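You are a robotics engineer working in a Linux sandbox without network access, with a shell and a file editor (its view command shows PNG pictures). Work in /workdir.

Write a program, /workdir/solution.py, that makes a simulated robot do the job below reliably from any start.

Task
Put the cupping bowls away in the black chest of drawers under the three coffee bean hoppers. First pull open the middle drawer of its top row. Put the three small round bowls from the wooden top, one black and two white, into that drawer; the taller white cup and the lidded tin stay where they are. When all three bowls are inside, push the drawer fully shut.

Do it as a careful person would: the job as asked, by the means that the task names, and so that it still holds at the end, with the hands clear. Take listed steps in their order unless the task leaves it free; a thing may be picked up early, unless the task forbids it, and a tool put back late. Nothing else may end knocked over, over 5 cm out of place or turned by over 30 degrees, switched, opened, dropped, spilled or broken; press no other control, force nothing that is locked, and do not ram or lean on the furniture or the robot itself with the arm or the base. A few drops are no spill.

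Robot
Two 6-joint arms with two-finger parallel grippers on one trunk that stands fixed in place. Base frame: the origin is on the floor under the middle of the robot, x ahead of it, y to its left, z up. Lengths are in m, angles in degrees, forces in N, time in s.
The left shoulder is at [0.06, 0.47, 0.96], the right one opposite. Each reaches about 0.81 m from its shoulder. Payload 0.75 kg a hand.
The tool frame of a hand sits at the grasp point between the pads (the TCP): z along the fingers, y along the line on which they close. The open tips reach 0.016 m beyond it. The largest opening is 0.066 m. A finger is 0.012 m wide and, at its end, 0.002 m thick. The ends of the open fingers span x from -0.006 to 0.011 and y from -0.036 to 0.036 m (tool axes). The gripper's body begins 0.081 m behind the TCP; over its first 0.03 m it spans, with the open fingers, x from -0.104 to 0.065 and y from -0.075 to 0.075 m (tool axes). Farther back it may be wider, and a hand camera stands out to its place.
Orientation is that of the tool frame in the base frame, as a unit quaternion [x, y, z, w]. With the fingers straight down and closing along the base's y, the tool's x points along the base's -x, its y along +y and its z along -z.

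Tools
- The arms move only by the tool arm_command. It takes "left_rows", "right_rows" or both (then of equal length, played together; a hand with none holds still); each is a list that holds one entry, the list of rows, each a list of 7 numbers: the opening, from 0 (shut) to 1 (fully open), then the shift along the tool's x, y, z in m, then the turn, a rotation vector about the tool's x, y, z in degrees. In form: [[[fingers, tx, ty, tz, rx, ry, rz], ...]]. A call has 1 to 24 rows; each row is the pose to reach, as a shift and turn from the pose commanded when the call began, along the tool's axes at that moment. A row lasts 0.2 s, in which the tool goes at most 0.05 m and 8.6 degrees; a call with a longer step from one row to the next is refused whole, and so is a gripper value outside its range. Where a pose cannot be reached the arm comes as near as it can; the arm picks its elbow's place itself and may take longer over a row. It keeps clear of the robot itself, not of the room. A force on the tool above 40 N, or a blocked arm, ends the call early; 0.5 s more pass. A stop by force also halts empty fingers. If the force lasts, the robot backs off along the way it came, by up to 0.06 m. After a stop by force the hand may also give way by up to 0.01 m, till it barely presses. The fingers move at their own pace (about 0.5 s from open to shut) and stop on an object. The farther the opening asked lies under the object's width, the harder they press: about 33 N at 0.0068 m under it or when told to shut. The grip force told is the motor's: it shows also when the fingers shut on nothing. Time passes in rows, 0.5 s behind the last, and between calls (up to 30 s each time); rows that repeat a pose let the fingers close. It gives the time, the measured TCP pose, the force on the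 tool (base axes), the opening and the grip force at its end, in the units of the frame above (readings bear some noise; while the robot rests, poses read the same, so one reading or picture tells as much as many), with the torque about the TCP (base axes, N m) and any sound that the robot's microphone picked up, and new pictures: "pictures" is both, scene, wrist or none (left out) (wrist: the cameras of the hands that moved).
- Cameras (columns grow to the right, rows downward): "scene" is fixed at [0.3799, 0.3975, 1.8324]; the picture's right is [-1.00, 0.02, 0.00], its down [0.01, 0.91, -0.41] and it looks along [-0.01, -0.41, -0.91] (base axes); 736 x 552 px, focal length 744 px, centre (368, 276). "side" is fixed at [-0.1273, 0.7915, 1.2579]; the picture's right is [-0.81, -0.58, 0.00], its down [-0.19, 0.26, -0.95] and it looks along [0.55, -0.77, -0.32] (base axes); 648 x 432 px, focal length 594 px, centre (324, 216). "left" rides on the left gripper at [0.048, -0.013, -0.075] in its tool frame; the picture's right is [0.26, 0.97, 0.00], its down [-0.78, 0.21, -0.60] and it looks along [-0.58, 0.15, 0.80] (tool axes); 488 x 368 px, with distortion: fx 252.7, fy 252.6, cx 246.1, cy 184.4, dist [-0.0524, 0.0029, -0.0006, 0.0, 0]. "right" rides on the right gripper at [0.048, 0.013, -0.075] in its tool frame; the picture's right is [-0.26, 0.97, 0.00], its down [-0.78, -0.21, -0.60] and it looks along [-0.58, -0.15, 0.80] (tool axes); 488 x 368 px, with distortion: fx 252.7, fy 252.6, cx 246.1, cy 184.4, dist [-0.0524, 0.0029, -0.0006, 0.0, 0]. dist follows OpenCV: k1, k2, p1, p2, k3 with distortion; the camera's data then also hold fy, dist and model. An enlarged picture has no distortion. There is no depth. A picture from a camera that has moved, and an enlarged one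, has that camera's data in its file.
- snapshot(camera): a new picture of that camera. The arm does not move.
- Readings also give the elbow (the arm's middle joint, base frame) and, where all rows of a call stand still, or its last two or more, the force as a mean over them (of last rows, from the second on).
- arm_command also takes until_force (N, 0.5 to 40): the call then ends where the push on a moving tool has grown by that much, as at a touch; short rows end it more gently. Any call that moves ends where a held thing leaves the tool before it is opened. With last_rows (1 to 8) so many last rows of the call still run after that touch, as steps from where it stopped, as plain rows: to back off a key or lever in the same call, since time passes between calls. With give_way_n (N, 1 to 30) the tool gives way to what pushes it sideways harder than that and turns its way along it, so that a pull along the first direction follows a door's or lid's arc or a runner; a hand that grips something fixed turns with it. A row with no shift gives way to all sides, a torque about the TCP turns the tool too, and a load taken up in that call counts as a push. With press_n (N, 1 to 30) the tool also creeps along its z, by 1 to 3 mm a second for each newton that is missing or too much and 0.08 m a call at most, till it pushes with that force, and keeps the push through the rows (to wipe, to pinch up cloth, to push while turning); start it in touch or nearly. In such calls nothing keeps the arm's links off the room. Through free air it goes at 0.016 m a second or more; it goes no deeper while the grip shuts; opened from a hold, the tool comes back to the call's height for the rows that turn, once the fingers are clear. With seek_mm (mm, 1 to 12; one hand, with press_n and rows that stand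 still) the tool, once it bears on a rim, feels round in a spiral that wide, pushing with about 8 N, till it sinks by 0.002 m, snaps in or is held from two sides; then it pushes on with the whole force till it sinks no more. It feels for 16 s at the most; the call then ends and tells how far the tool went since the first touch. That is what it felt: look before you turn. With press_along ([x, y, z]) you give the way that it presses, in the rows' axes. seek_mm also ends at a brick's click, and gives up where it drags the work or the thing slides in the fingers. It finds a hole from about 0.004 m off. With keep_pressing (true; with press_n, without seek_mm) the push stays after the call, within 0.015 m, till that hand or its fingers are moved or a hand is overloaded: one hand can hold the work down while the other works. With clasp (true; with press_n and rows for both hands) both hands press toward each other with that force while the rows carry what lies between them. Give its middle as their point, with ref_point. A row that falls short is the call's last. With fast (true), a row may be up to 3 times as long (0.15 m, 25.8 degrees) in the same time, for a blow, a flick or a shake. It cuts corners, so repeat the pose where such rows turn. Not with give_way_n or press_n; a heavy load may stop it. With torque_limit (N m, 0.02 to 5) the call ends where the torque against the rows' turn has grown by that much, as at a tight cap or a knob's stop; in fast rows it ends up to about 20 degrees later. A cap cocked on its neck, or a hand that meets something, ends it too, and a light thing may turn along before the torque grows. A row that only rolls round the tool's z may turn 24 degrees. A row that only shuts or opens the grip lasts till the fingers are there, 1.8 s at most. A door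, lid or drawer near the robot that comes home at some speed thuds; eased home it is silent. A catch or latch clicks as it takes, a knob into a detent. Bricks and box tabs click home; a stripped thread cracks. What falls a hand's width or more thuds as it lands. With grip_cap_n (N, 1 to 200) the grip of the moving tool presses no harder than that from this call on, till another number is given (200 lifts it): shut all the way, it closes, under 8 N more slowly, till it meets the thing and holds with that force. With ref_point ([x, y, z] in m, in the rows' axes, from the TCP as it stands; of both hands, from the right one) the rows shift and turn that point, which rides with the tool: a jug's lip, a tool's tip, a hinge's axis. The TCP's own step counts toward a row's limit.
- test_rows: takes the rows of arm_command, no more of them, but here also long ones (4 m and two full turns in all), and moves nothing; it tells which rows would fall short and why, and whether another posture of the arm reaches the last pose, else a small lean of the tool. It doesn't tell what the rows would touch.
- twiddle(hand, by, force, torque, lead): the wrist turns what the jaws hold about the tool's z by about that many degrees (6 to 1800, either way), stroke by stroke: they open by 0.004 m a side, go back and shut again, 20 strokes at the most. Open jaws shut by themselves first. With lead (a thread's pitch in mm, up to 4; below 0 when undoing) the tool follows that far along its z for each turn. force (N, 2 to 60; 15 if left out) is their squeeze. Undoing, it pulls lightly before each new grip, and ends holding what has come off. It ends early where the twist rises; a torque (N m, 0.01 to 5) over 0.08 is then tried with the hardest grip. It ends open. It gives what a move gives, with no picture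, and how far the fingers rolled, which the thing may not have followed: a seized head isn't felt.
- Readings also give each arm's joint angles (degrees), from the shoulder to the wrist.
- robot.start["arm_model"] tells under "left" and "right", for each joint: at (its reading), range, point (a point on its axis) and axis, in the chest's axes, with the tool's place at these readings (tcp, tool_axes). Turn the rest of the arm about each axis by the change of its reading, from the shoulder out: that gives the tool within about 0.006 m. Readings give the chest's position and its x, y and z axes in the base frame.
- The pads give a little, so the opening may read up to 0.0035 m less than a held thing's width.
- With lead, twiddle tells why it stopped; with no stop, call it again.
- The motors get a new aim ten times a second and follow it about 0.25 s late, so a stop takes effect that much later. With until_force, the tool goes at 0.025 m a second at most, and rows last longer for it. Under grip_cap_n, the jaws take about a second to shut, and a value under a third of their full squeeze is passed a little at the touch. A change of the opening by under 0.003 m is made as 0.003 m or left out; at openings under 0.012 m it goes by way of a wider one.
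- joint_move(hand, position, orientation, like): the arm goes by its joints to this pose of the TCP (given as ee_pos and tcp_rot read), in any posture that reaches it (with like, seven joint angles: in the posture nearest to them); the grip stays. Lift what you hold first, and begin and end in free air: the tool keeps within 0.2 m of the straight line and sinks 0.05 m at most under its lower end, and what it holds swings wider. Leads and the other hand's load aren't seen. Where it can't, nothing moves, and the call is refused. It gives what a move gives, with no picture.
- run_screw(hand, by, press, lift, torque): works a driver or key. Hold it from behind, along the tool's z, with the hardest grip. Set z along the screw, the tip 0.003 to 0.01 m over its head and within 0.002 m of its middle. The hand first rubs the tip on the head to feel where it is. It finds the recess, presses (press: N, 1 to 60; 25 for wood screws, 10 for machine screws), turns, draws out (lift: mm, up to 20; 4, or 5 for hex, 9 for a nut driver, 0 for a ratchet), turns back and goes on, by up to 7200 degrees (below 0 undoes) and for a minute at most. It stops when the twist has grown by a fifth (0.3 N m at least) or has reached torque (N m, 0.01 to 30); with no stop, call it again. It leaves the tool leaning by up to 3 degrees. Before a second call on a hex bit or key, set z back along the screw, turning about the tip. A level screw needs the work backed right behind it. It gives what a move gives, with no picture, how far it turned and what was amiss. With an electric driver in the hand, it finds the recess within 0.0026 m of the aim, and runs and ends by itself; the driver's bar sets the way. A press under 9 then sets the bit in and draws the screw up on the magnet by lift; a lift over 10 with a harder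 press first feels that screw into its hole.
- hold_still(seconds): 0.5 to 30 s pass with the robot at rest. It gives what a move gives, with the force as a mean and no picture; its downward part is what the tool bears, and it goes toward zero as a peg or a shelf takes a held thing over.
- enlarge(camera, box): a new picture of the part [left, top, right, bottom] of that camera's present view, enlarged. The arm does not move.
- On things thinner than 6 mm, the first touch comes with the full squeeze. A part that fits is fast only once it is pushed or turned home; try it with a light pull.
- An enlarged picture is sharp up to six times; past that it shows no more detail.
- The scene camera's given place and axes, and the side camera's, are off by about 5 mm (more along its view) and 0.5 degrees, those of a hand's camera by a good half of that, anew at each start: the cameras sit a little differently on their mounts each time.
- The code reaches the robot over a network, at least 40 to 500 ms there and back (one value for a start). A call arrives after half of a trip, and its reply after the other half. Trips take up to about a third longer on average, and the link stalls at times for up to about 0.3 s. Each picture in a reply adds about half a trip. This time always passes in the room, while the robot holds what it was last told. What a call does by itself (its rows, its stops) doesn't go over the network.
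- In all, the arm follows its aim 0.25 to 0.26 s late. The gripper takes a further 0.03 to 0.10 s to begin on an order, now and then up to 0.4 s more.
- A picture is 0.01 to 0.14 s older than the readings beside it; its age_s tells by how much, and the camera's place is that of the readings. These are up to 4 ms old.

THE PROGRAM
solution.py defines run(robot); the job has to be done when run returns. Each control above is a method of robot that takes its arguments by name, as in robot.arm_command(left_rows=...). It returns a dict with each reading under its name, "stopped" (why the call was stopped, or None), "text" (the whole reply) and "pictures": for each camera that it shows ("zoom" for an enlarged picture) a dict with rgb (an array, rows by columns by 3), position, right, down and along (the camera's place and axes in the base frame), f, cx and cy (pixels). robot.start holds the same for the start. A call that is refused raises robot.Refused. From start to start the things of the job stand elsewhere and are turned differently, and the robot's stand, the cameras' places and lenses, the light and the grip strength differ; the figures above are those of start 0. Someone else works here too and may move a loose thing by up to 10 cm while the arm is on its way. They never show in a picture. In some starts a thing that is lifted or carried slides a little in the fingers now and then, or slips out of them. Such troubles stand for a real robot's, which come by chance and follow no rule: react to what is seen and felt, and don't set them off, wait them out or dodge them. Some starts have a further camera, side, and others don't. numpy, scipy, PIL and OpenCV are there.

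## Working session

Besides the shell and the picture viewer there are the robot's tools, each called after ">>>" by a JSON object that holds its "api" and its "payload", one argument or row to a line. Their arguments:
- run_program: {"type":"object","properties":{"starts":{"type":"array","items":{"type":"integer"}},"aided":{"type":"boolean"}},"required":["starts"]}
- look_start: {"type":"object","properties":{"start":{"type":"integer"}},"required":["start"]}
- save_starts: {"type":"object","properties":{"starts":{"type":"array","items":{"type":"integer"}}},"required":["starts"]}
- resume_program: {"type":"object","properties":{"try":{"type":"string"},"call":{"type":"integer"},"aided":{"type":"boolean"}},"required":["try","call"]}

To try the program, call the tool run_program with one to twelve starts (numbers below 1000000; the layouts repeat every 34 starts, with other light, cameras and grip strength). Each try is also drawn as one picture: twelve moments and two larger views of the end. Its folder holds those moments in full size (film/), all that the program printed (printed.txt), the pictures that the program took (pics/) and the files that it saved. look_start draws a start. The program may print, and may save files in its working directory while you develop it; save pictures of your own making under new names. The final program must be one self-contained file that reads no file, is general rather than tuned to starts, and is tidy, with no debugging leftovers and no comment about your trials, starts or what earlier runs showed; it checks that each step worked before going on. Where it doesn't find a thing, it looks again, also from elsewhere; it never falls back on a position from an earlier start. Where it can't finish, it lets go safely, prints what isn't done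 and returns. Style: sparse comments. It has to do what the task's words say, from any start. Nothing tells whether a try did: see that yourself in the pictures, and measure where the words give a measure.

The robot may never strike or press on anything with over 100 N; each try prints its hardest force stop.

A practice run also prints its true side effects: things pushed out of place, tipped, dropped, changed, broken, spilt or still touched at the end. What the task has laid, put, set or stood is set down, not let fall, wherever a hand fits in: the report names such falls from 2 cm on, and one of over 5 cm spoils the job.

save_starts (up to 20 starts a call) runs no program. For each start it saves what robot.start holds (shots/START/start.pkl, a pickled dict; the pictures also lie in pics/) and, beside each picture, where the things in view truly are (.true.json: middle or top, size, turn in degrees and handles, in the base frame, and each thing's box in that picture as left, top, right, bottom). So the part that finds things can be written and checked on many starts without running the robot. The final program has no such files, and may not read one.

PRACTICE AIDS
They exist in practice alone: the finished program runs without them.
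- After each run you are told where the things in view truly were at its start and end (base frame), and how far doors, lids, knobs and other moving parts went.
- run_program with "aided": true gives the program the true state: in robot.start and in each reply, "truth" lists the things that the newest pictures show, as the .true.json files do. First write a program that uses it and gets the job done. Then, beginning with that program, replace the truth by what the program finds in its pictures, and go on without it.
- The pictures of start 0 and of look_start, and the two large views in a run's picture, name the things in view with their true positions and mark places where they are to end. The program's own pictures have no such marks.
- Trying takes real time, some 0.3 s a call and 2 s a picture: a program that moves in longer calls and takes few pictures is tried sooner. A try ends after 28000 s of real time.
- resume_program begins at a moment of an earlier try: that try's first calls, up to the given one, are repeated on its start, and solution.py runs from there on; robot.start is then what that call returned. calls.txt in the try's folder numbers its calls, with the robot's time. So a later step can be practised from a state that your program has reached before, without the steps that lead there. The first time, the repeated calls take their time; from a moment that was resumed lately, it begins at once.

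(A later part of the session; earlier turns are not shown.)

>>> {"api": "run_program", "payload": {
  "starts": [5,105,106,108,109,110,111,112,113,116,121,126]
}}

```text
start 5: the program ran to its end; ended at 494 s after 216 calls; force stops 0; side effects: none; picture: runs/017_start5/film.png
truly, at the start (base frame, m): top spare lid drawer middle [0.642, -0.168, 0.754], slid to 0.0 (shut 0.0, open 0.218); cupping bowl middle [0.347, -0.452, 0.93], turned 135.0 degrees; cupping bowl middle [0.501, -0.369, 0.93], turned 115.0 degrees; cupping bowl middle [0.439, -0.527, 0.93], turned 47.0 degrees; refill tin lid middle [0.552, -0.581, 1.025], turned -135.0 degrees; refill tin middle [0.552, -0.581, 0.955], turned -135.0 degrees; decaf bean bin lever middle [0.565, -0.276, 1.166], turned to -0.0 degrees (shut 0.0, open 50.0); top sachet drawer middle [0.43, -0.381, 0.754], slid to 0.0 (shut 0.0, open 0.218); locker door nine middle [0.724, 0.722, 1.208], turned to 0.0 degrees (shut 0.0, open 95.0); locker door thirteen middle [0.724, 0.722, 0.982], turned to 0.0 degrees (shut 0.0, open 95.0)
truly, at the end (base frame, m): top spare lid drawer middle [0.642, -0.168, 0.754], slid to -0.0 (shut 0.0, open 0.218); cupping bowl middle [0.723, -0.234, 0.726], turned 177.0 degrees; cupping bowl middle [0.61, -0.204, 0.726], turned -110.0 degrees; cupping bowl middle [0.678, -0.125, 0.726], turned 149.0 degrees; refill tin lid middle [0.552, -0.581, 1.025], turned -135.0 degrees; refill tin middle [0.552, -0.581, 0.955], turned -135.0 degrees; decaf bean bin lever middle [0.565, -0.276, 1.166], turned to -0.0 degrees (shut 0.0, open 50.0); top sachet drawer middle [0.43, -0.381, 0.754], slid to 0.0 (shut 0.0, open 0.218)
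truly, parts that move: top spare lid drawer slides from 0 (shut) to 218 (open) mm: 0 at the start, 0 to 218.4 on the way, -0 at the end; decaf bean bin lever turns from 0 (shut) to 50 (open) degrees: -0 at the start, -0 to -0 on the way, -0 at the end; top sachet drawer slides from 0 (shut) to 218 (open) mm: 0 at the start, 0 to 0 on the way, 0 at the end; locker door nine turns from 0 (shut) to 95 (open) degrees: 0 at the start, 0 to 0 on the way, 0 at the end; locker door thirteen turns from 0 (shut) to 95 (open) degrees: 0 at the start, 0 to 0 on the way, 0 at the end; kenya bean bin lever turns from 0 (shut) to 50 (open) degrees: -0 at the start, -0 to -0 on the way, -0 at the end; brazil bean bin lever turns from 0 (shut) to 50 (open) degrees: -0 at the start, -0 to -0 on the way, -0 at the end; second spare lid drawer slides from 0 (shut) to 218 (open) mm: 0 at the start, 0 to 0 on the way, 0 at the end
[35, 34] ('gap', 34, 'len', 218) [63, 62, 64, -77, 89, 42]
 460.1    mv r at [-52, -68, 838] err [1, 3, 1] [0, 1, 0] F [-1, 4, 4] w 0 lead [1, -3, 2, -9, 5, 1] 
 460.1   look 48 right sc 28 0.59 chg [-2, 0, -1] [1, -3, -4] pulled 2 place [550, -72] -45.2 off [12, 0, 3, -34, -15, 19]
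 461.5    mv r at [-52, -71, 836] err [1, -1, -2] [0, -1, 0] F [-5, 16, -8] w 0 lead [3, -22, -1, -4, 4, 1] 
 463.6    mv r at [0, -55, 829] err [1, 0, 1] [0, 0, 0] F [2, -14, 7] w 0 lead [-1, -5, -7, -4, -1, 0] 
 463.6 DRIVE 1
 464.9    mv r at [5, -55, 826] err [0, 0, -3] [0, 0, 0] F [-4, 15, -10] w 0 lead [-1, -30, 0, -3, 0, 1] 
 468.5    mv r at [16, -55, 830] err [-1, 1, 3] [0, 0, 0] F [-5, 19, -11] w 0 lead [-1, -28, 2, -6, 0, 1] 
 469.4    nudge at [168, -551, 8295] aim [198, -493, 8575] F [-7, 18, -12] 
 470.3    nudge at [168, -549, 8294] aim [241, -493, 8575] F [-10, 19, -12] 
 471.2    nudge at [168, -545, 8293] aim [283, -493, 8575] F [-12, 16, -11] 
 472.1    nudge at [165, -536, 8293] aim [326, -494, 8575] F [-14, 15, -10] 
 472.9    nudge at [165, -529, 8289] aim [368, -494, 8575] F [-16, 15, -10] 
 473.8    nudge at [165, -525, 8289] aim [411, -494, 8575] F [-18, 13, -11] 
 474.7    nudge at [163, -519, 8288] aim [453, -494, 8575] F [-21, 13, -10] 
 475.6    nudge at [164, -509, 8287] aim [495, -494, 8575] F [-22, 12, -10] 
 476.5    nudge at [163, -505, 8286] aim [537, -494, 8575] F [-24, 12, -10] 
 477.4    nudge at [162, -498, 8284] aim [579, -494, 8575] F [-25, 7, -10] 
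 478.3    nudge at [164, -488, 8282] aim [620, -495, 8575] F [-27, 10, -10] 
 479.2    nudge at [160, -474, 8283] aim [662, -495, 8574] F [-29, 10, -10] 
 482.4    mv r at [-66, -64, 833] err [0, 0, -2] [0, 0, 0] F [3, -2, -7] w 0 lead [3, -30, -6, -1, 3, -1] 
 482.4 MEASURE_DRAWER -0.0014555472374615588
 482.4   plan viewpoint w 699 gap 35 [0.86, 0.62, 0.76, -0.3, 1.4, 1.43]
 482.4    route ends [35, 35] ('gap', 35, 'len', 220) [49, 36, 44, -17, 80, 82]
 488.9    mv r at [-50, -34, 1053] err [1, 0, 4] [0, 0, 0] F [0, 2, -6] w 66 lead [0, -25, -11, 0, 1, 4] 
 488.9   look 49 right sc 117 0.58 chg [0, -2, -1] [0, -1, -1] pulled 0 place [550, -72] -45.2 off [12, 0, 3, -34, -15, 19]
 488.9 PARK right
 488.9    route ends [35, 35] ('gap', 35, 'len', 489) [0, -30, 105, 0, 105, 0]
 493.7    mv r at [78, -495, 1133] err [-3, -2, 7] [1, -1, 0] F [5, 7, 7] w 66 lead [-4, -13, 3, 2, 2, -2] 
Done: the three bowls are in the drawer and it is shut.








































cpu 154 looks 50

start 105: the program ran to its end; ended at 528 s after 237 calls; force stops 0; side effects: none; picture: runs/017_start105/film.png
truly, at the start (base frame, m): top spare lid drawer middle [0.623, 0.185, 0.754], slid to 0.0 (shut 0.0, open 0.218); cupping bowl middle [0.542, -0.131, 0.93], turned 18.0 degrees; cupping bowl middle [0.55, 0.035, 0.93], turned 90.0 degrees; cupping bowl middle [0.675, -0.095, 0.93], turned 90.0 degrees; kenya bean bin lever middle [0.645, 0.264, 1.166], turned to -0.0 degrees (shut 0.0, open 50.0); decaf bean bin lever middle [0.645, 0.054, 1.166], turned to -0.0 degrees (shut 0.0, open 50.0)
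truly, at the end (base frame, m): top spare lid drawer middle [0.623, 0.185, 0.754], slid to -0.0 (shut 0.0, open 0.218); cupping bowl middle [0.617, 0.13, 0.726], turned 19.0 degrees; cupping bowl middle [0.708, 0.185, 0.726], turned 91.0 degrees; cupping bowl middle [0.62, 0.246, 0.726], turned -69.0 degrees; brazil bean bin lever middle [0.645, 0.474, 1.166], turned to -0.0 degrees (shut 0.0, open 50.0); locker door ten middle [0.251, 0.873, 1.208], turned to 0.0 degrees (shut 0.0, open 95.0); locker door fourteen middle [0.251, 0.873, 0.982], turned to 0.0 degrees (shut 0.0, open 95.0)
truly, parts that move: top spare lid drawer slides from 0 (shut) to 218 (open) mm: 0 at the start, 0 to 218.4 on the way, -0 at the end; kenya bean bin lever turns from 0 (shut) to 50 (open) degrees: -0 at the start, -0 to -0 on the way, -0 at the end; decaf bean bin lever turns from 0 (shut) to 50 (open) degrees: -0 at the start, -0 to -0 on the way, -0 at the end; brazil bean bin lever turns from 0 (shut) to 50 (open) degrees: -0 at the start, -0 to -0 on the way, -0 at the end; locker door ten turns from 0 (shut) to 95 (open) degrees: 0 at the start, 0 to 0 on the way, 0 at the end; locker door fourteen turns from 0 (shut) to 95 (open) degrees: 0 at the start, 0 to 0 on the way, 0 at the end; second spare lid drawer slides from 0 (shut) to 218 (open) mm: 0 at the start, 0 to 0 on the way, 0 at the end; top napkin drawer slides from 0 (shut) to 218 (open) mm: 0 at the start, 0 to 0 on the way, 0 at the end
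  plan viewpoint w 701 gap 35 [-0.86, -0.06, 1.91, 0.65, 0.58, -2.81]
 487.7    route ends [32, 35] ('gap', 32, 'len', 209) [-49, -3, 109, 37, 33, -161]
 493.3    mv l at [-77, -35, 1055] err [-2, -1, 4] [0, 0, 0] F [0, -1, -8] w 66 lead [4, -18, -8, -3, -6, 2] 
 493.3   look 50 left sc 102 0.54 chg [-1, -1, 2] [-1, 1, -1] pulled 5 place [488, 187] 0.1 off [-2, -1, 3, 2, -18, 31]
 493.3 SHOVE 1
 493.3   plan shove_plan w 14 gap 19 [-0.11, 1.38, 0.14, 0.04, -0.02, 0.07, -0.0, 0.83, 0.0]
 493.3    route ends [35, 22] ('gap', 22, 'len', 220) [-61, 41, 113, 104, 73, -150]
 501.6    mv l at [-56, -15, 838] err [-1, -2, -2] [0, 0, 0] F [-4, 9, 7] w 0 lead [-1, 1, -6, 8, 5, -2] 
 501.6   look 51 left sc 52 0.7 chg [-2, 0, 0] [1, 1, 2] pulled 4 place [488, 186] 0.1 off [-2, -1, 3, 2, -18, 32]
 502.8    mv l at [-54, -13, 838] err [1, 0, -2] [0, 0, 0] F [5, -9, -9] w 0 lead [3, -19, 1, 2, 5, -2] 
 504.8    mv l at [-3, -6, 827] err [-2, -1, -2] [0, 0, 0] F [-9, 10, 8] w 0 lead [4, 1, -9, 6, -2, 1] 
 505.6    mv l at [-1, -2, 829] err [0, 3, -1] [0, 0, 0] F [-7, 9, 8] w 0 lead [2, 0, -10, 0, 3, 1] 
 506.6    mv l at [-1, -7, 829] err [1, -3, 0] [0, 0, 0] F [-2, 2, 2] w 0 lead [-1, -6, -6, 3, 0, 1] 
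 506.6 DRIVE 1
 507.6    mv l at [7, -4, 829] err [2, 1, 0] [0, 0, 0] F [-8, 10, 8] w 0 lead [2, -1, -7, 4, 0, 0] 
 511.4    mv l at [17, -6, 828] err [0, 0, -2] [0, 0, 0] F [-7, 11, 8] w 0 lead [-1, -2, -9, -2, 4, 0] 
 512.2    nudge at [190, -78, 8285] aim [227, -94, 8339] F [-8, 10, 8] 
 513.0    nudge at [194, -81, 8284] aim [255, -94, 8339] F [-16, 13, 9] 
 513.8    nudge at [192, -85, 8278] aim [283, -94, 8340] F [-26, 17, 13] 
 516.2    mv l at [-62, -18, 835] err [2, 2, -4] [0, 0, 0] F [7, -9, -11] w 0 lead [-4, -25, 1, -5, 4, 2] 
 516.2 MEASURE_DRAWER -0.003144078326353241
 516.2   plan viewpoint w 711 gap 35 [-0.85, 0.14, 1.6, 0.56, 0.85, -2.81]
 516.2    route ends [16, 35] ('gap', 16, 'len', 225) [-49, 8, 92, 32, 49, -161]
 522.1    mv l at [-35, -48, 1053] err [0, 3, 2] [0, 0, 0] F [0, -2, -7] w 66 lead [2, -21, -10, -2, -3, -2] 
 522.1   look 52 left sc 120 0.56 chg [-1, -1, 3] [-2, 1, -2] pulled 0 place [488, 187] 0.1 off [-2, -1, 3, 2, -18, 31]
 522.1 PARK left
 522.1    route ends [35, 35] ('gap', 35, 'len', 397) [0, -30, 105, 0, 105, 0]
 527.5    mv l at [-236, 284, 1129] err [-5, 0, 3] [0, -1, 0] F [8, -2, 7] w 66 lead [2, -5, -4, -2, 6, 2] 
Done: the three bowls are in the drawer and it is shut.








































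cpu 155 looks 53

start 106: the program ran to its end; ended at 531 s after 209 calls; force stops 0; side effects: none; picture: runs/017_start106/film.png
truly, at the start (base frame, m): top spare lid drawer middle [0.573, 0.135, 0.754], slid to 0.0 (shut 0.0, open 0.218); cupping bowl middle [0.52, -0.093, 0.93], turned 90.0 degrees; cupping bowl middle [0.5, 0.027, 0.93], turned 90.0 degrees; cupping bowl middle [0.6, -0.219, 0.93], turned 98.0 degrees; decaf bean bin lever middle [0.595, 0.004, 1.166], turned to -0.0 degrees (shut 0.0, open 50.0); kenya bean bin lever middle [0.595, 0.214, 1.166], turned to -0.0 degrees (shut 0.0, open 50.0)
truly, at the end (base frame, m): top spare lid drawer middle [0.573, 0.135, 0.754], slid to -0.0 (shut 0.0, open 0.218); cupping bowl middle [0.582, 0.087, 0.726], turned 36.0 degrees; cupping bowl middle [0.669, 0.134, 0.726], turned 143.0 degrees; cupping bowl middle [0.567, 0.204, 0.726], turned -100.0 degrees; brazil bean bin lever middle [0.595, 0.424, 1.166], turned to -0.0 degrees (shut 0.0, open 50.0); locker door ten middle [0.201, 0.823, 1.208], turned to 0.0 degrees (shut 0.0, open 95.0); locker door fourteen middle [0.201, 0.823, 0.982], turned to 0.0 degrees (shut 0.0, open 95.0); locker door eleven middle [0.401, 0.823, 1.208], turned to 0.0 degrees (shut 0.0, open 95.0); locker door fifteen middle [0.401, 0.823, 0.982], turned to 0.0 degrees (shut 0.0, open 95.0); bean cup middle [0.62, 0.48, 0.955], turned 90.0 degrees; kenya bean bin lever middle [0.595, 0.214, 1.166], turned to -0.0 degrees (shut 0.0, open 50.0)
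truly, parts that move: top spare lid drawer slides from 0 (shut) to 218 (open) mm: 0 at the start, 0 to 218.4 on the way, -0 at the end; decaf bean bin lever turns from 0 (shut) to 50 (open) degrees: -0 at the start, -0 to -0 on the way, -0 at the end; kenya bean bin lever turns from 0 (shut) to 50 (open) degrees: -0 at the start, -0 to -0 on the way, -0 at the end; brazil bean bin lever turns from 0 (shut) to 50 (open) degrees: -0 at the start, -0 to -0 on the way, -0 at the end; locker door ten turns from 0 (shut) to 95 (open) degrees: 0 at the start, 0 to 0 on the way, 0 at the end; locker door fourteen turns from 0 (shut) to 95 (open) degrees: 0 at the start, 0 to 0 on the way, 0 at the end; locker door eleven turns from 0 (shut) to 95 (open) degrees: 0 at the start, 0 to 0 on the way, 0 at the end; locker door fifteen turns from 0 (shut) to 95 (open) degrees: 0 at the start, 0 to 0 on the way, 0 at the end
 479.6    nudge at [197, -27, 8285] aim [292, -40, 8352] F [-23, 16, 13] 
 480.6    nudge at [197, -40, 8275] aim [328, -39, 8352] F [-31, 19, 13] 
 483.2    mv l at [-63, -2, 842] err [0, 2, -1] [1, 0, 0] F [5, -10, -11] w 0 lead [-1, -25, 3, -2, 2, -4] 
 483.2 MEASURE_DRAWER 0.00037307958411482087
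 483.2   plan viewpoint w 699 gap 35 [-1.06, 0.13, 1.49, 0.49, 1.39, -0.98]
 483.2    route ends [20, 35] ('gap', 20, 'len', 224) [-61, 7, 85, 28, 80, -56]
 489.3    mv l at [-80, 12, 1062] err [0, 1, 1] [0, 0, 0] F [1, -1, -8] w 66 lead [2, -23, -7, -2, 2, -1] 
 489.3   look 46 left sc 109 0.53 chg [0, -1, 0] [0, 1, 1] pulled 17 place [428, 141] 0.4 off [0, -3, 5, 7, 17, 6]
 489.3 SHOVE 1
 489.3   plan shove_plan w 15 gap 16 [1.57, 1.29, 0.0, -0.0, 0.01, 0.0, 0.0, 0.83, 0.02]
 489.3    route ends [35, 25] ('gap', 25, 'len', 220) [-71, 35, 120, 99, 66, 115]
 503.8    mv l at [-66, 1, 846] err [-1, 0, 0] [-1, 0, 0] F [2, -3, 6] w 0 lead [0, -3, 3, 4, 2, 7] 
 503.8   look 47 left sc 4 0.38 chg [-3, 0, 0] [0, -3, -1] pulled 17 place [428, 141] 0.4 off [0, -3, 5, 7, 17, 6]
 505.3    mv l at [-66, 1, 845] err [-1, 0, -1] [1, 0, 0] F [-1, -4, 1] w 0 lead [3, -8, 2, 2, 1, 4] 
 507.5    mv l at [-13, 0, 832] err [0, -1, 2] [-1, 0, 0] F [-6, 9, 7] w 0 lead [2, -1, -8, 0, -1, 9] 
 507.5 DRIVE 1
 508.8    mv l at [3, 1, 830] err [0, -1, -1] [1, 0, 0] F [-7, 9, 7] w 0 lead [4, -2, -5, 6, -1, 1] 
 512.0    mv l at [19, 0, 829] err [1, -1, -2] [0, 0, 0] F [-8, 10, 7] w 0 lead [3, -4, -4, 6, 1, 1] 
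 513.0    nudge at [192, -5, 8285] aim [264, -21, 8350] F [-15, 11, 9] 
 514.0    nudge at [196, -12, 8278] aim [300, -21, 8350] F [-24, 18, 13] 
 516.6    mv l at [-64, 0, 840] err [-1, 1, -2] [0, 0, 0] F [5, -10, -12] w 0 lead [-2, -24, -1, -5, 5, 5] 
 516.6 MEASURE_DRAWER -0.0015063787393309568
 516.6   plan viewpoint w 745 gap 35 [-1.23, -0.02, 2.04, 1.24, 0.93, 2.03]
 516.6    route ends [20, 35] ('gap', 20, 'len', 194) [-70, -1, 117, 71, 53, 116]
 521.3    mv l at [-87, 3, 1034] err [0, 1, 2] [0, 0, 0] F [-2, -1, -7] w 66 lead [2, -21, -6, 1, -2, 1] 
 521.3   look 48 left sc 90 0.49 chg [0, -1, 1] [-2, 1, 0] pulled 0 place [428, 141] 0.4 off [0, -3, 4, 8, 18, 6]
 521.3 PARK left
 521.3    route ends [35, 35] ('gap', 35, 'len', 365) [0, -30, 105, 0, 105, 0]
 531.2    mv l at [-186, 332, 1129] err [-4, 0, 3] [0, 0, 0] F [3, -1, -8] w 66 lead [6, -13, -6, -3, 0, -1] 
Done: the three bowls are in the drawer and it is shut.








































cpu 137 looks 49

start 108: the program did not end by itself; ended at 147 s after 61 calls; force stops 0; side effects: cup bowl is still touched; picture: runs/017_start108/film.png
truly, at the start (base frame, m): top spare lid drawer middle [0.573, 0.235, 0.754], slid to 0.0 (shut 0.0, open 0.218); cupping bowl middle [0.498, -0.165, 0.93], turned 46.0 degrees; cupping bowl middle [0.496, 0.014, 0.93], turned -3.0 degrees; cupping bowl middle [0.624, -0.131, 0.93], turned 89.0 degrees; decaf bean bin lever middle [0.595, 0.104, 1.166], turned to -0.0 degrees (shut 0.0, open 50.0); kenya bean bin lever middle [0.595, 0.314, 1.166], turned to -0.0 degrees (shut 0.0, open 50.0)
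truly, at the end (base frame, m): top spare lid drawer middle [0.355, 0.235, 0.754], slid to 0.2184 (shut 0.0, open 0.218); cupping bowl middle [0.498, -0.165, 0.93], turned 46.0 degrees; inside of the top spare lid drawer top [0.41, 0.235, 0.696], turned -90.0 degrees; cupping bowl middle [0.428, 0.247, 0.752], turned 86.0 degrees; cupping bowl middle [0.624, -0.131, 0.93], turned 89.0 degrees; second spare lid drawer middle [0.573, 0.235, 0.562], slid to 0.0 (shut 0.0, open 0.218); top sachet drawer middle [0.573, -0.065, 0.754], slid to 0.0 (shut 0.0, open 0.218); top napkin drawer middle [0.573, 0.535, 0.754], slid to 0.0 (shut 0.0, open 0.218); second sachet drawer middle [0.573, -0.065, 0.562], slid to 0.0 (shut 0.0, open 0.218); second napkin drawer middle [0.573, 0.535, 0.562], slid to 0.0 (shut 0.0, open 0.218); kenya bean bin lever middle [0.595, 0.314, 1.166], turned to -0.0 degrees (shut 0.0, open 50.0); decaf bean bin lever middle [0.595, 0.104, 1.166], turned to -0.0 degrees (shut 0.0, open 50.0); third spare lid drawer middle [0.573, 0.235, 0.369], slid to 0.0 (shut 0.0, open 0.218); refill tin middle [0.73, -0.074, 0.955], turned -90.0 degrees; bean cup middle [0.62, 0.58, 0.955], turned 90.0 degrees
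truly, parts that move: top spare lid drawer slides from 0 (shut) to 218 (open) mm: 0 at the start, 0 to 218.4 on the way, 218.4 at the end; decaf bean bin lever turns from 0 (shut) to 50 (open) degrees: -0 at the start, -0 to -0 on the way, -0 at the end; kenya bean bin lever turns from 0 (shut) to 50 (open) degrees: -0 at the start, -0 to -0 on the way, -0 at the end; brazil bean bin lever turns from 0 (shut) to 50 (open) degrees: -0 at the start, -0 to -0 on the way, -0 at the end; second spare lid drawer slides from 0 (shut) to 218 (open) mm: 0 at the start, 0 to 0 on the way, 0 at the end; top sachet drawer slides from 0 (shut) to 218 (open) mm: 0 at the start, 0 to 0 on the way, 0 at the end; top napkin drawer slides from 0 (shut) to 218 (open) mm: 0 at the start, 0 to 0 on the way, 0 at the end; second napkin drawer slides from 0 (shut) to 218 (open) mm: 0 at the start, 0 to 0 on the way, 0 at the end
 14, -11] w 66 lead [-1, 0, -11, 4, -4, -6] 
 101.3   look 7 left sc 45 0.42 chg [2, -1, -2] [-1, 0, 0] pulled 217 place [435, 233] -0.1 off [5, -2, 3, -24, -12, -22]
 101.3     rounds [(0.92, [61, -221]), (0.68, [65, -400]), (0.63, [189, -366])]
 101.3     rounds [(0.26, [289, -306])]
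 101.3  bowls [[61, -221], [65, -400], [189, -366]] tin [289, -306] base [[496, 12], [499, -167], [624, -134]]
 101.3   plan stow_plan w 8 gap 14 [1.0, 0.0, 0.0, -0.02, 0.77, -0.26, 0.06, -0.0, 0.0]
 101.3 TAKE left 0 1.0 0.7685508988485734
 101.3    route ends [35, 35] ('gap', 35, 'len', 154) [-40, 23, 78, -35, 49, 75]
 116.6    mv l at [13, -196, 1015] err [0, 1, -2] [0, 1, 0] F [1, -4, 6] w 40 lead [0, -1, -1, -3, 1, 3] 
 116.6   look 8 left sc 15 0.52 chg [1, 0, 1] [-1, 0, -1] pulled 217 place [435, 233] -0.1 off [5, -3, 4, -24, -12, -21]
 116.6     near 0.47 [61, -219] moved [0, 2] shown 0.96
 119.8    mv l at [17, -205, 986] err [1, 1, -1] [0, 0, 0] F [4, -2, 7] w 40 lead [-2, -1, -2, -3, -1, 1] 
 119.8   look 9 left sc 15 0.55 chg [1, -1, -1] [-1, 5, -1] pulled 217 place [435, 233] -0.1 off [5, -2, 3, -24, -11, -22]
 119.8     near 0.37 [61, -218] moved [0, 1] shown 0.92
 123.1    mv l at [17, -217, 955] err [-1, 0, -2] [0, 0, 0] F [-5, 5, 4] w 40 lead [-1, -2, -3, -7, -4, 3] 
 124.5    mv l at [17, -219, 956] err [-1, -1, -1] [0, 0, 0] F [4, -3, 1] w 40 lead [1, -13, -1, -5, -4, 3] 
 126.1    jaws 0.0 w 0.0073
 128.0    mv l at [19, -216, 965] err [1, 1, -17] [1, 2, 0] F [-1, -1, -12] w 7 lead [0, -32, -11, 4, -1, -3] 
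 129.6    mv l at [19, -218, 983] err [1, 0, 1] [0, 0, 0] F [8, -6, -8] w 7 lead [-1, -32, -5, -4, -4, 3] 
 129.6     grip sc 32 0.67 tilt 42 lean 6 centre [-1, 42, 5]
 129.6   look 10 left sc 12 0.54 chg [-1, 0, 0] [0, -2, 0] pulled 217 place [435, 233] -0.1 off [5, -2, 3, -24, -11, -22]
 129.6 STOW 2
 129.6    route ends [30, 35] ('gap', 30, 'len', 272) [-53, -9, 121, 30, 54, -71]
 137.4    mv l at [-105, 3, 977] err [-1, -1, 2] [-1, 0, 0] F [-7, 13, -6] w 7 lead [-3, 1, -10, 5, 3, -6] 
 137.4     grip sc 22 0.53 tilt 43 lean 6 centre [-3, 43, 3]
 137.4   look 11 left sc 35 0.5 chg [1, -2, 1] [-2, -1, -1] pulled 217 place [436, 233] -0.1 off [5, -1, 2, -23, -11, -22]
 142.4    mv l at [-54, -17, 869] err [2, 0, 0] [0, 0, 0] F [-11, 10, 0] w 7 lead [-1, 0, -8, 9, -2, -8] 
 142.4     grip sc 30 0.62 tilt 43 lean 6 centre [-1, 42, 4]
 142.4   look 12 left sc 6 0.33 chg [1, 1, -1] [-1, 0, 1] pulled 217 place [436, 233] -0.1 off [5, -1, 2, -23, -11, -22]

start 109: the program ran to its end; ended at 496 s after 211 calls; force stops 0; side effects: none; picture: runs/017_start109/film.png
truly, at the start (base frame, m): top spare lid drawer middle [0.573, 0.135, 0.754], slid to 0.0 (shut 0.0, open 0.218); cupping bowl middle [0.486, -0.132, 0.93], turned -113.0 degrees; cupping bowl middle [0.5, 0.014, 0.93], turned 90.0 degrees; cupping bowl middle [0.732, -0.202, 0.93], turned 18.0 degrees; kenya bean bin lever middle [0.595, 0.214, 1.166], turned to -0.0 degrees (shut 0.0, open 50.0); decaf bean bin lever middle [0.595, 0.004, 1.166], turned to -0.0 degrees (shut 0.0, open 50.0); brazil bean bin lever middle [0.595, 0.424, 1.166], turned to -0.0 degrees (shut 0.0, open 50.0)
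truly, at the end (base frame, m): top spare lid drawer middle [0.573, 0.135, 0.754], slid to -0.0 (shut 0.0, open 0.218); cupping bowl middle [0.585, 0.177, 0.726], turned 42.0 degrees; cupping bowl middle [0.678, 0.134, 0.726], turned 143.0 degrees; cupping bowl middle [0.568, 0.079, 0.726], turned 45.0 degrees; brazil bean bin lever middle [0.595, 0.424, 1.166], turned to -0.0 degrees (shut 0.0, open 50.0); locker door ten middle [0.201, 0.823, 1.208], turned to 0.0 degrees (shut 0.0, open 95.0); locker door fourteen middle [0.201, 0.823, 0.982], turned to 0.0 degrees (shut 0.0, open 95.0); locker door eleven middle [0.401, 0.823, 1.208], turned to 0.0 degrees (shut 0.0, open 95.0); locker door fifteen middle [0.401, 0.823, 0.982], turned to 0.0 degrees (shut 0.0, open 95.0); bean cup middle [0.62, 0.48, 0.955], turned 90.0 degrees; locker door nine middle [0.001, 0.823, 1.208], turned to 0.0 degrees (shut 0.0, open 95.0); kenya bean bin lever middle [0.595, 0.214, 1.166], turned to -0.0 degrees (shut 0.0, open 50.0)
truly, parts that move: top spare lid drawer slides from 0 (shut) to 218 (open) mm: 0 at the start, 0 to 218.4 on the way, -0 at the end; kenya bean bin lever turns from 0 (shut) to 50 (open) degrees: -0 at the start, -0 to -0 on the way, -0 at the end; decaf bean bin lever turns from 0 (shut) to 50 (open) degrees: -0 at the start, -0 to -0 on the way, -0 at the end; brazil bean bin lever turns from 0 (shut) to 50 (open) degrees: -0 at the start, -0 to -0 on the way, -0 at the end; locker door ten turns from 0 (shut) to 95 (open) degrees: 0 at the start, 0 to 0 on the way, 0 at the end; locker door fourteen turns from 0 (shut) to 95 (open) degrees: 0 at the start, 0 to 0 on the way, 0 at the end; locker door eleven turns from 0 (shut) to 95 (open) degrees: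 0 at the start, 0 to 0 on the way, 0 at the end; locker door fifteen turns from 0 (shut) to 95 (open) degrees: 0 at the start, 0 to 0 on the way, 0 at the end

 455.7    nudge at [195, -19, 8283] aim [251, -45, 8334] F [-14, 13, 10] 
 456.5    nudge at [198, -24, 8279] aim [287, -45, 8334] F [-25, 19, 13] 
 459.0    mv l at [-63, -1, 842] err [0, 0, 0] [0, 0, 0] F [5, -11, -12] w 0 lead [-1, -21, 2, 0, 3, -7] 
 459.0 MEASURE_DRAWER -0.001978025196752487
 459.0   plan viewpoint w 699 gap 35 [-1.06, 0.09, 1.54, 0.48, 1.31, -0.97]
 459.0    route ends [20, 35] ('gap', 20, 'len', 226) [-61, 5, 88, 28, 75, -56]
 464.7    mv l at [-81, 15, 1063] err [0, 1, 2] [0, 0, 0] F [0, -1, -9] w 66 lead [2, -20, -8, -3, 0, -3] 
 464.7   look 49 left sc 94 0.5 chg [0, -2, 1] [0, 1, 1] pulled 13 place [426, 138] 0.5 off [-1, 0, 2, 8, 24, 20]
 464.7 SHOVE 1
 464.7   plan shove_plan w 14 gap 16 [3.14, 1.29, 0.0, -0.0, 0.0, 0.0, 0.0, 0.83, 0.01]
 464.7    route ends [35, 22] ('gap', 22, 'len', 229) [-72, 35, 119, 98, 65, 25]
 475.5    mv l at [-63, 2, 845] err [0, 2, -1] [0, 0, 0] F [1, -3, 4] w 0 lead [-2, 1, 0, -1, 0, 2] 
 475.5   look 50 left sc 18 0.55 chg [1, 0, 2] [-2, 1, 2] pulled 12 place [426, 138] 0.5 off [-1, -1, 3, 8, 24, 20]
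 476.4    mv l at [-64, -1, 843] err [-1, -1, -3] [0, 0, 0] F [-2, 10, 8] w 0 lead [-1, -1, -8, 2, 3, 2] 
 478.4    mv l at [-10, 0, 828] err [1, 0, -2] [0, 0, 0] F [-7, 10, 6] w 0 lead [2, -2, -5, 6, 1, 1] 
 478.4 DRIVE 1
 479.4    mv l at [0, -1, 831] err [-1, -1, 0] [0, 0, 0] F [-6, 9, 8] w 0 lead [4, -3, -4, 6, -1, -1] 
 482.0    mv l at [17, 1, 831] err [1, 1, 0] [0, 0, 0] F [-7, 10, 7] w 0 lead [2, 0, -6, 8, 2, -3] 
 482.9    nudge at [176, 4, 8304] aim [237, -21, 8346] F [-17, 15, 11] 
 483.7    nudge at [178, -3, 8295] aim [273, -21, 8346] F [-25, 19, 12] 
 486.1    mv l at [-65, -1, 842] err [0, -1, -2] [-1, 0, 0] F [4, -11, -12] w 0 lead [-1, -23, 3, 1, 3, -2] 
 486.1 MEASURE_DRAWER -0.001664288850953679
 486.1   plan viewpoint w 737 gap 35 [-1.25, 0.26, 1.62, 0.97, 1.47, 0.72]
 486.1    route ends [19, 35] ('gap', 19, 'len', 201) [-72, 15, 93, 55, 84, 41]
 490.6    mv l at [-85, 10, 1031] err [-2, 2, 0] [0, 0, 0] F [0, 0, -9] w 66 lead [4, -20, -11, -2, 2, 5] 
 490.6   look 51 left sc 77 0.46 chg [2, -2, 1] [-3, 2, -2] pulled 0 place [426, 138] 0.5 off [-1, -1, 3, 8, 24, 20]
 490.6 PARK left
 490.6    route ends [35, 35] ('gap', 35, 'len', 358) [0, -30, 105, 0, 105, 0]
 496.3    mv l at [-185, 337, 1130] err [-4, 1, 3] [0, -1, 0] F [10, -1, 9] w 66 lead [1, -11, 3, -4, -1, -5] 
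Done: the three bowls are in the drawer and it is shut.








































cpu 152 looks 52

start 110: the program ran to its end; ended at 559 s after 221 calls; force stops 0; side effects: none; picture: runs/017_start110/film.png
truly, at the start (base frame, m): top spare lid drawer middle [0.573, 0.235, 0.754], slid to 0.0 (shut 0.0, open 0.218); cupping bowl middle [0.527, -0.111, 0.93], turned -42.0 degrees; cupping bowl middle [0.5, 0.044, 0.93], turned 90.0 degrees; cupping bowl middle [0.689, -0.181, 0.93], turned -176.0 degrees; decaf bean bin lever middle [0.595, 0.104, 1.166], turned to -0.0 degrees (shut 0.0, open 50.0); kenya bean bin lever middle [0.595, 0.314, 1.166], turned to -0.0 degrees (shut 0.0, open 50.0)
truly, at the end (base frame, m): top spare lid drawer middle [0.573, 0.235, 0.754], slid to -0.0 (shut 0.0, open 0.218); cupping bowl middle [0.579, 0.289, 0.726], turned 108.0 degrees; cupping bowl middle [0.678, 0.24, 0.726], turned 140.0 degrees; cupping bowl middle [0.58, 0.188, 0.726], turned 174.0 degrees; brazil bean bin lever middle [0.595, 0.524, 1.166], turned to -0.0 degrees (shut 0.0, open 50.0); kenya bean bin lever middle [0.595, 0.314, 1.166], turned to -0.0 degrees (shut 0.0, open 50.0); bean cup middle [0.62, 0.58, 0.955], turned 90.0 degrees
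truly, parts that move: top spare lid drawer slides from 0 (shut) to 218 (open) mm: 0 at the start, 0 to 218.4 on the way, -0 at the end; decaf bean bin lever turns from 0 (shut) to 50 (open) degrees: -0 at the start, -0 to -0 on the way, -0 at the end; kenya bean bin lever turns from 0 (shut) to 50 (open) degrees: -0 at the start, -0 to -0 on the way, -0 at the end; brazil bean bin lever turns from 0 (shut) to 50 (open) degrees: -0 at the start, -0 to -0 on the way, -0 at the end; second spare lid drawer slides from 0 (shut) to 218 (open) mm: 0 at the start, 0 to 0 on the way, 0 at the end; top napkin drawer slides from 0 (shut) to 218 (open) mm: 0 at the start, 0 to 0 on the way, 0 at the end; top sachet drawer slides from 0 (shut) to 218 (open) mm: 0 at the start, 0 to 0 on the way, 0 at the end; second napkin drawer slides from 0 (shut) to 218 (open) mm: 0 at the start, 0 to 0 on the way, 0 at the end
 lead [4, -1, -6, 6, 3, -6] 
 521.1    mv l at [-88, -1, 883] err [1, 0, 0] [0, 0, 0] F [7, -9, -8] w 0 lead [-2, -18, 1, -1, 4, 1] 
 521.1 MEASURE_DRAWER 0.0344619879000115
 521.1   plan viewpoint w 703 gap 35 [-1.11, 0.0, 1.8, 0.81, 1.6, 0.29]
 521.1    route ends [35, 35] ('gap', 35, 'len', 171) [-64, 0, 103, 47, 92, 17]
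 525.2    mv l at [-110, 17, 1050] err [0, 0, 2] [-1, 0, 0] F [0, -1, -7] w 66 lead [3, -15, -12, -1, 5, 4] 
 525.2   look 53 left sc 119 0.58 chg [0, 1, 1] [-1, 0, -1] pulled 36 place [438, 237] 0.5 off [11, -3, 5, -30, -19, -22]
 525.2 SHOVE 1
 525.2   plan shove_plan w 16 gap 16 [6.28, 1.23, 0.03, -0.01, 0.06, 0.0, -0.0, 0.83, 0.04]
 525.2    route ends [35, 27] ('gap', 27, 'len', 206) [-68, 26, 138, 108, 67, -161]
 534.5    mv l at [-84, -3, 848] err [0, 0, -2] [0, 1, 0] F [0, -3, 5] w 0 lead [2, 2, 2, 5, 3, -5] 
 534.5   look 54 left sc 71 0.62 chg [-2, 0, -1] [0, -2, 1] pulled 38 place [438, 236] 0.5 off [11, -3, 5, -30, -19, -21]
 536.2    mv l at [-84, -3, 848] err [0, 0, -2] [0, 0, 0] F [3, -5, -2] w 0 lead [-2, -11, 1, 0, 4, 3] 
 538.2    mv l at [-31, -4, 830] err [1, -3, -1] [-1, 0, 0] F [-6, 6, 7] w 0 lead [2, -2, -9, -3, -2, 5] 
 539.4    mv l at [-33, -1, 828] err [-1, 1, -3] [0, 0, 0] F [6, -7, -10] w 0 lead [-1, -19, 2, -1, 4, 6] 
 540.4    mv l at [-33, 0, 830] err [-1, 2, -1] [0, 0, 0] F [3, -6, -12] w 0 lead [1, -19, 0, 1, 2, 4] 
 540.4 DRIVE 1
 542.2    mv l at [1, -3, 832] err [0, -1, 1] [0, 0, 0] F [-5, 6, 8] w 0 lead [4, 0, -9, 2, 4, 2] 
 544.8    SOUND ['heard: thud']
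 544.8    mv l at [19, -1, 831] err [1, 1, 0] [0, 0, 0] F [-6, 5, 7] w 0 lead [2, -1, -7, 2, 3, 0] 
 547.4    mv l at [-65, -3, 846] err [-1, 0, -1] [0, 0, 0] F [4, -7, -11] w 0 lead [0, -21, 3, 3, 2, -2] 
 547.4 MEASURE_DRAWER 0.0010519090505713494
 547.4   plan viewpoint w 704 gap 35 [-0.9, -0.17, 2.0, 0.71, 0.71, -2.81]
 547.4    route ends [22, 35] ('gap', 22, 'len', 210) [-52, -10, 115, 41, 41, -161]
 553.7    mv l at [-53, -42, 1053] err [-1, 1, 4] [0, 0, 0] F [-1, -2, -6] w 66 lead [2, -16, -10, -2, -3, -2] 
 553.7   look 55 left sc 121 0.55 chg [0, -2, 2] [-1, 1, -1] pulled 0 place [438, 236] 0.5 off [11, -3, 4, -30, -19, -21]
 553.7 PARK left
 553.7    route ends [35, 35] ('gap', 35, 'len', 313) [0, -30, 105, 0, 105, 0]
 559.3    mv l at [-181, 228, 1130] err [-1, -1, 4] [0, -1, 0] F [1, -1, -8] w 66 lead [5, -9, -7, -2, 4, 4] 
Done: the three bowls are in the drawer and it is shut.








































cpu 173 looks 56

start 111: the program ran to its end; ended at 362 s after 144 calls; force stops 0; side effects: none; picture: runs/017_start111/film.png
truly, at the start (base frame, m): top spare lid drawer middle [0.642, -0.239, 0.754], slid to 0.0 (shut 0.0, open 0.218); cupping bowl middle [0.392, -0.51, 0.93], turned 177.0 degrees; cupping bowl middle [0.465, -0.313, 0.93], turned 45.0 degrees; cupping bowl middle [0.466, -0.637, 0.93], turned 171.0 degrees; decaf bean bin lever middle [0.565, -0.347, 1.166], turned to -0.0 degrees (shut 0.0, open 50.0); refill tin lid middle [0.556, -0.547, 1.025], turned -135.0 degrees; refill tin middle [0.556, -0.547, 0.955], turned -135.0 degrees; decaf bean bin hopper lid middle [0.634, -0.337, 1.466], turned to -0.0 degrees (shut 0.0, open 100.0)
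truly, at the end (base frame, m): top spare lid drawer middle [0.642, -0.239, 0.754], slid to -0.0 (shut 0.0, open 0.218); cupping bowl middle [0.683, -0.192, 0.726], turned -28.0 degrees; cupping bowl middle [0.707, -0.295, 0.726], turned 42.0 degrees; cupping bowl middle [0.606, -0.275, 0.726], turned -4.0 degrees; refill tin lid middle [0.556, -0.547, 1.025], turned -135.0 degrees; decaf bean bin lever middle [0.565, -0.347, 1.166], turned to -0.0 degrees (shut 0.0, open 50.0); refill tin middle [0.556, -0.547, 0.955], turned -135.0 degrees; top sachet drawer middle [0.43, -0.451, 0.754], slid to 0.0 (shut 0.0, open 0.218)
truly, parts that move: top spare lid drawer slides from 0 (shut) to 218 (open) mm: 0 at the start, 0 to 218.4 on the way, -0 at the end; decaf bean bin lever turns from 0 (shut) to 50 (open) degrees: -0 at the start, -0 to -0 on the way, -0 at the end; decaf bean bin hopper lid turns from 0 (shut) to 100 (open) degrees: -0 at the start, -0 to -0 on the way, -0 at the end; top sachet drawer slides from 0 (shut) to 218 (open) mm: 0 at the start, 0 to 0 on the way, 0 at the end; kenya bean bin lever turns from 0 (shut) to 50 (open) degrees: -0 at the start, -0 to -0 on the way, -0 at the end; brazil bean bin lever turns from 0 (shut) to 50 (open) degrees: -0 at the start, -0 to -0 on the way, -0 at the end; second spare lid drawer slides from 0 (shut) to 218 (open) mm: 0 at the start, 0 to 0 on the way, 0 at the end; top napkin drawer slides from 0 (shut) to 218 (open) mm: 0 at the start, 0 to 0 on the way, 0 at the end
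3     rounds [(0.95, [-99, 63]), (0.92, [-8, 5]), (0.82, [-95, -54])]
 311.3  stowed [[-100, 63], [-8, 5], [-95, -54]] expected [[-95, -51], [-100, 64], [-7, 5]]
 311.3 SHOVE 1
 311.3   plan shove_plan w 30 gap 21 [6.27, 1.1, 0.32, -0.04, 0.29, -0.15, -0.01, 0.83, 0.22]
 311.3    route ends [35, 30] ('gap', 30, 'len', 249) [79, 63, 46, -62, 93, 123]
 323.5    mv r at [-261, -34, 857] err [-1, 2, 0] [0, 0, 1] F [12, -17, 4] w 0 lead [2, -4, -4, -8, 2, 7] 
 323.5   look 31 right sc 59 0.61 chg [0, 2, -3] [0, -4, -3] pulled 218 place [539, -136] -44.8 off [4, -2, 3, 4, 7, 2]
 325.4    mv r at [-261, -35, 858] err [0, 1, 1] [0, 0, 0] F [-2, 2, 2] w 0 lead [2, -10, 5, -7, 1, 5] 
 327.6    mv r at [-215, -18, 835] err [-1, 0, 2] [0, 0, 0] F [-9, 15, -4] w 0 lead [-2, -24, 9, -5, -8, 6] 
 327.6 DRIVE 1
 334.7    mv r at [-1, -16, 825] err [-3, 0, -5] [0, 1, 0] F [1, -18, 7] w 0 lead [-4, -4, -7, -9, 0, 1] 
 337.9    SOUND ['heard: thud']
 337.9    mv r at [18, -15, 830] err [1, 1, 1] [0, 0, 0] F [-1, -16, 8] w 0 lead [-3, -3, -9, -3, 1, 1] 
 339.1    nudge at [179, -140, 8297] aim [249, -113, 8374] F [-2, -15, 7] 
 340.2    nudge at [180, -136, 8296] aim [292, -113, 8374] F [-5, -11, 6] 
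 341.3    nudge at [179, -123, 8293] aim [334, -113, 8374] F [-8, -7, 5] 
 342.5    nudge at [181, -109, 8289] aim [377, -114, 8374] F [-11, -2, 3] 
 343.6    nudge at [181, -96, 8286] aim [420, -114, 8374] F [-15, -1, 3] 
 344.9    nudge at [181, -86, 8282] aim [462, -114, 8374] F [-16, -2, 4] 
 346.1    nudge at [182, -78, 8275] aim [505, -114, 8374] F [-19, 2, 2] 
 347.3    nudge at [182, -64, 8270] aim [548, -114, 8374] F [-22, 1, 2] 
 350.5    mv r at [-66, -16, 834] err [-1, -1, -3] [-1, 0, 0] F [2, -2, -5] w 0 lead [1, -29, -2, -3, 1, 3] 
 350.5 MEASURE_DRAWER -0.0007508452697791504
 350.5   plan viewpoint w 732 gap 35 [0.93, 0.58, 0.91, -0.6, 1.24, 2.71]
 350.5    route ends [35, 35] ('gap', 35, 'len', 218) [53, 33, 52, -34, 71, 155]
 355.8    mv r at [-86, 20, 1048] err [0, -1, 1] [0, 0, 0] F [-1, 2, -6] w 66 lead [-3, -28, -5, 2, -7, 3] 
 355.8   look 32 right sc 109 0.55 chg [-1, -1, -1] [-1, -1, -1] pulled 0 place [539, -136] -44.8 off [4, -2, 3, 4, 7, 2]
 355.8 PARK right
 355.8    route ends [35, 35] ('gap', 35, 'len', 487) [0, -30, 105, 0, 105, 0]
 362.2    mv r at [22, -444, 1128] err [-5, -4, 2] [1, -1, -1] F [5, 6, 6] w 66 lead [-7, -11, 2, 2, 2, -8] 
Done: the three bowls are in the drawer and it is shut.








































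cpu 83 looks 33

start 112: the program ran to its end; ended at 295 s after 137 calls; force stops 0; side effects: none; picture: runs/017_start112/film.png
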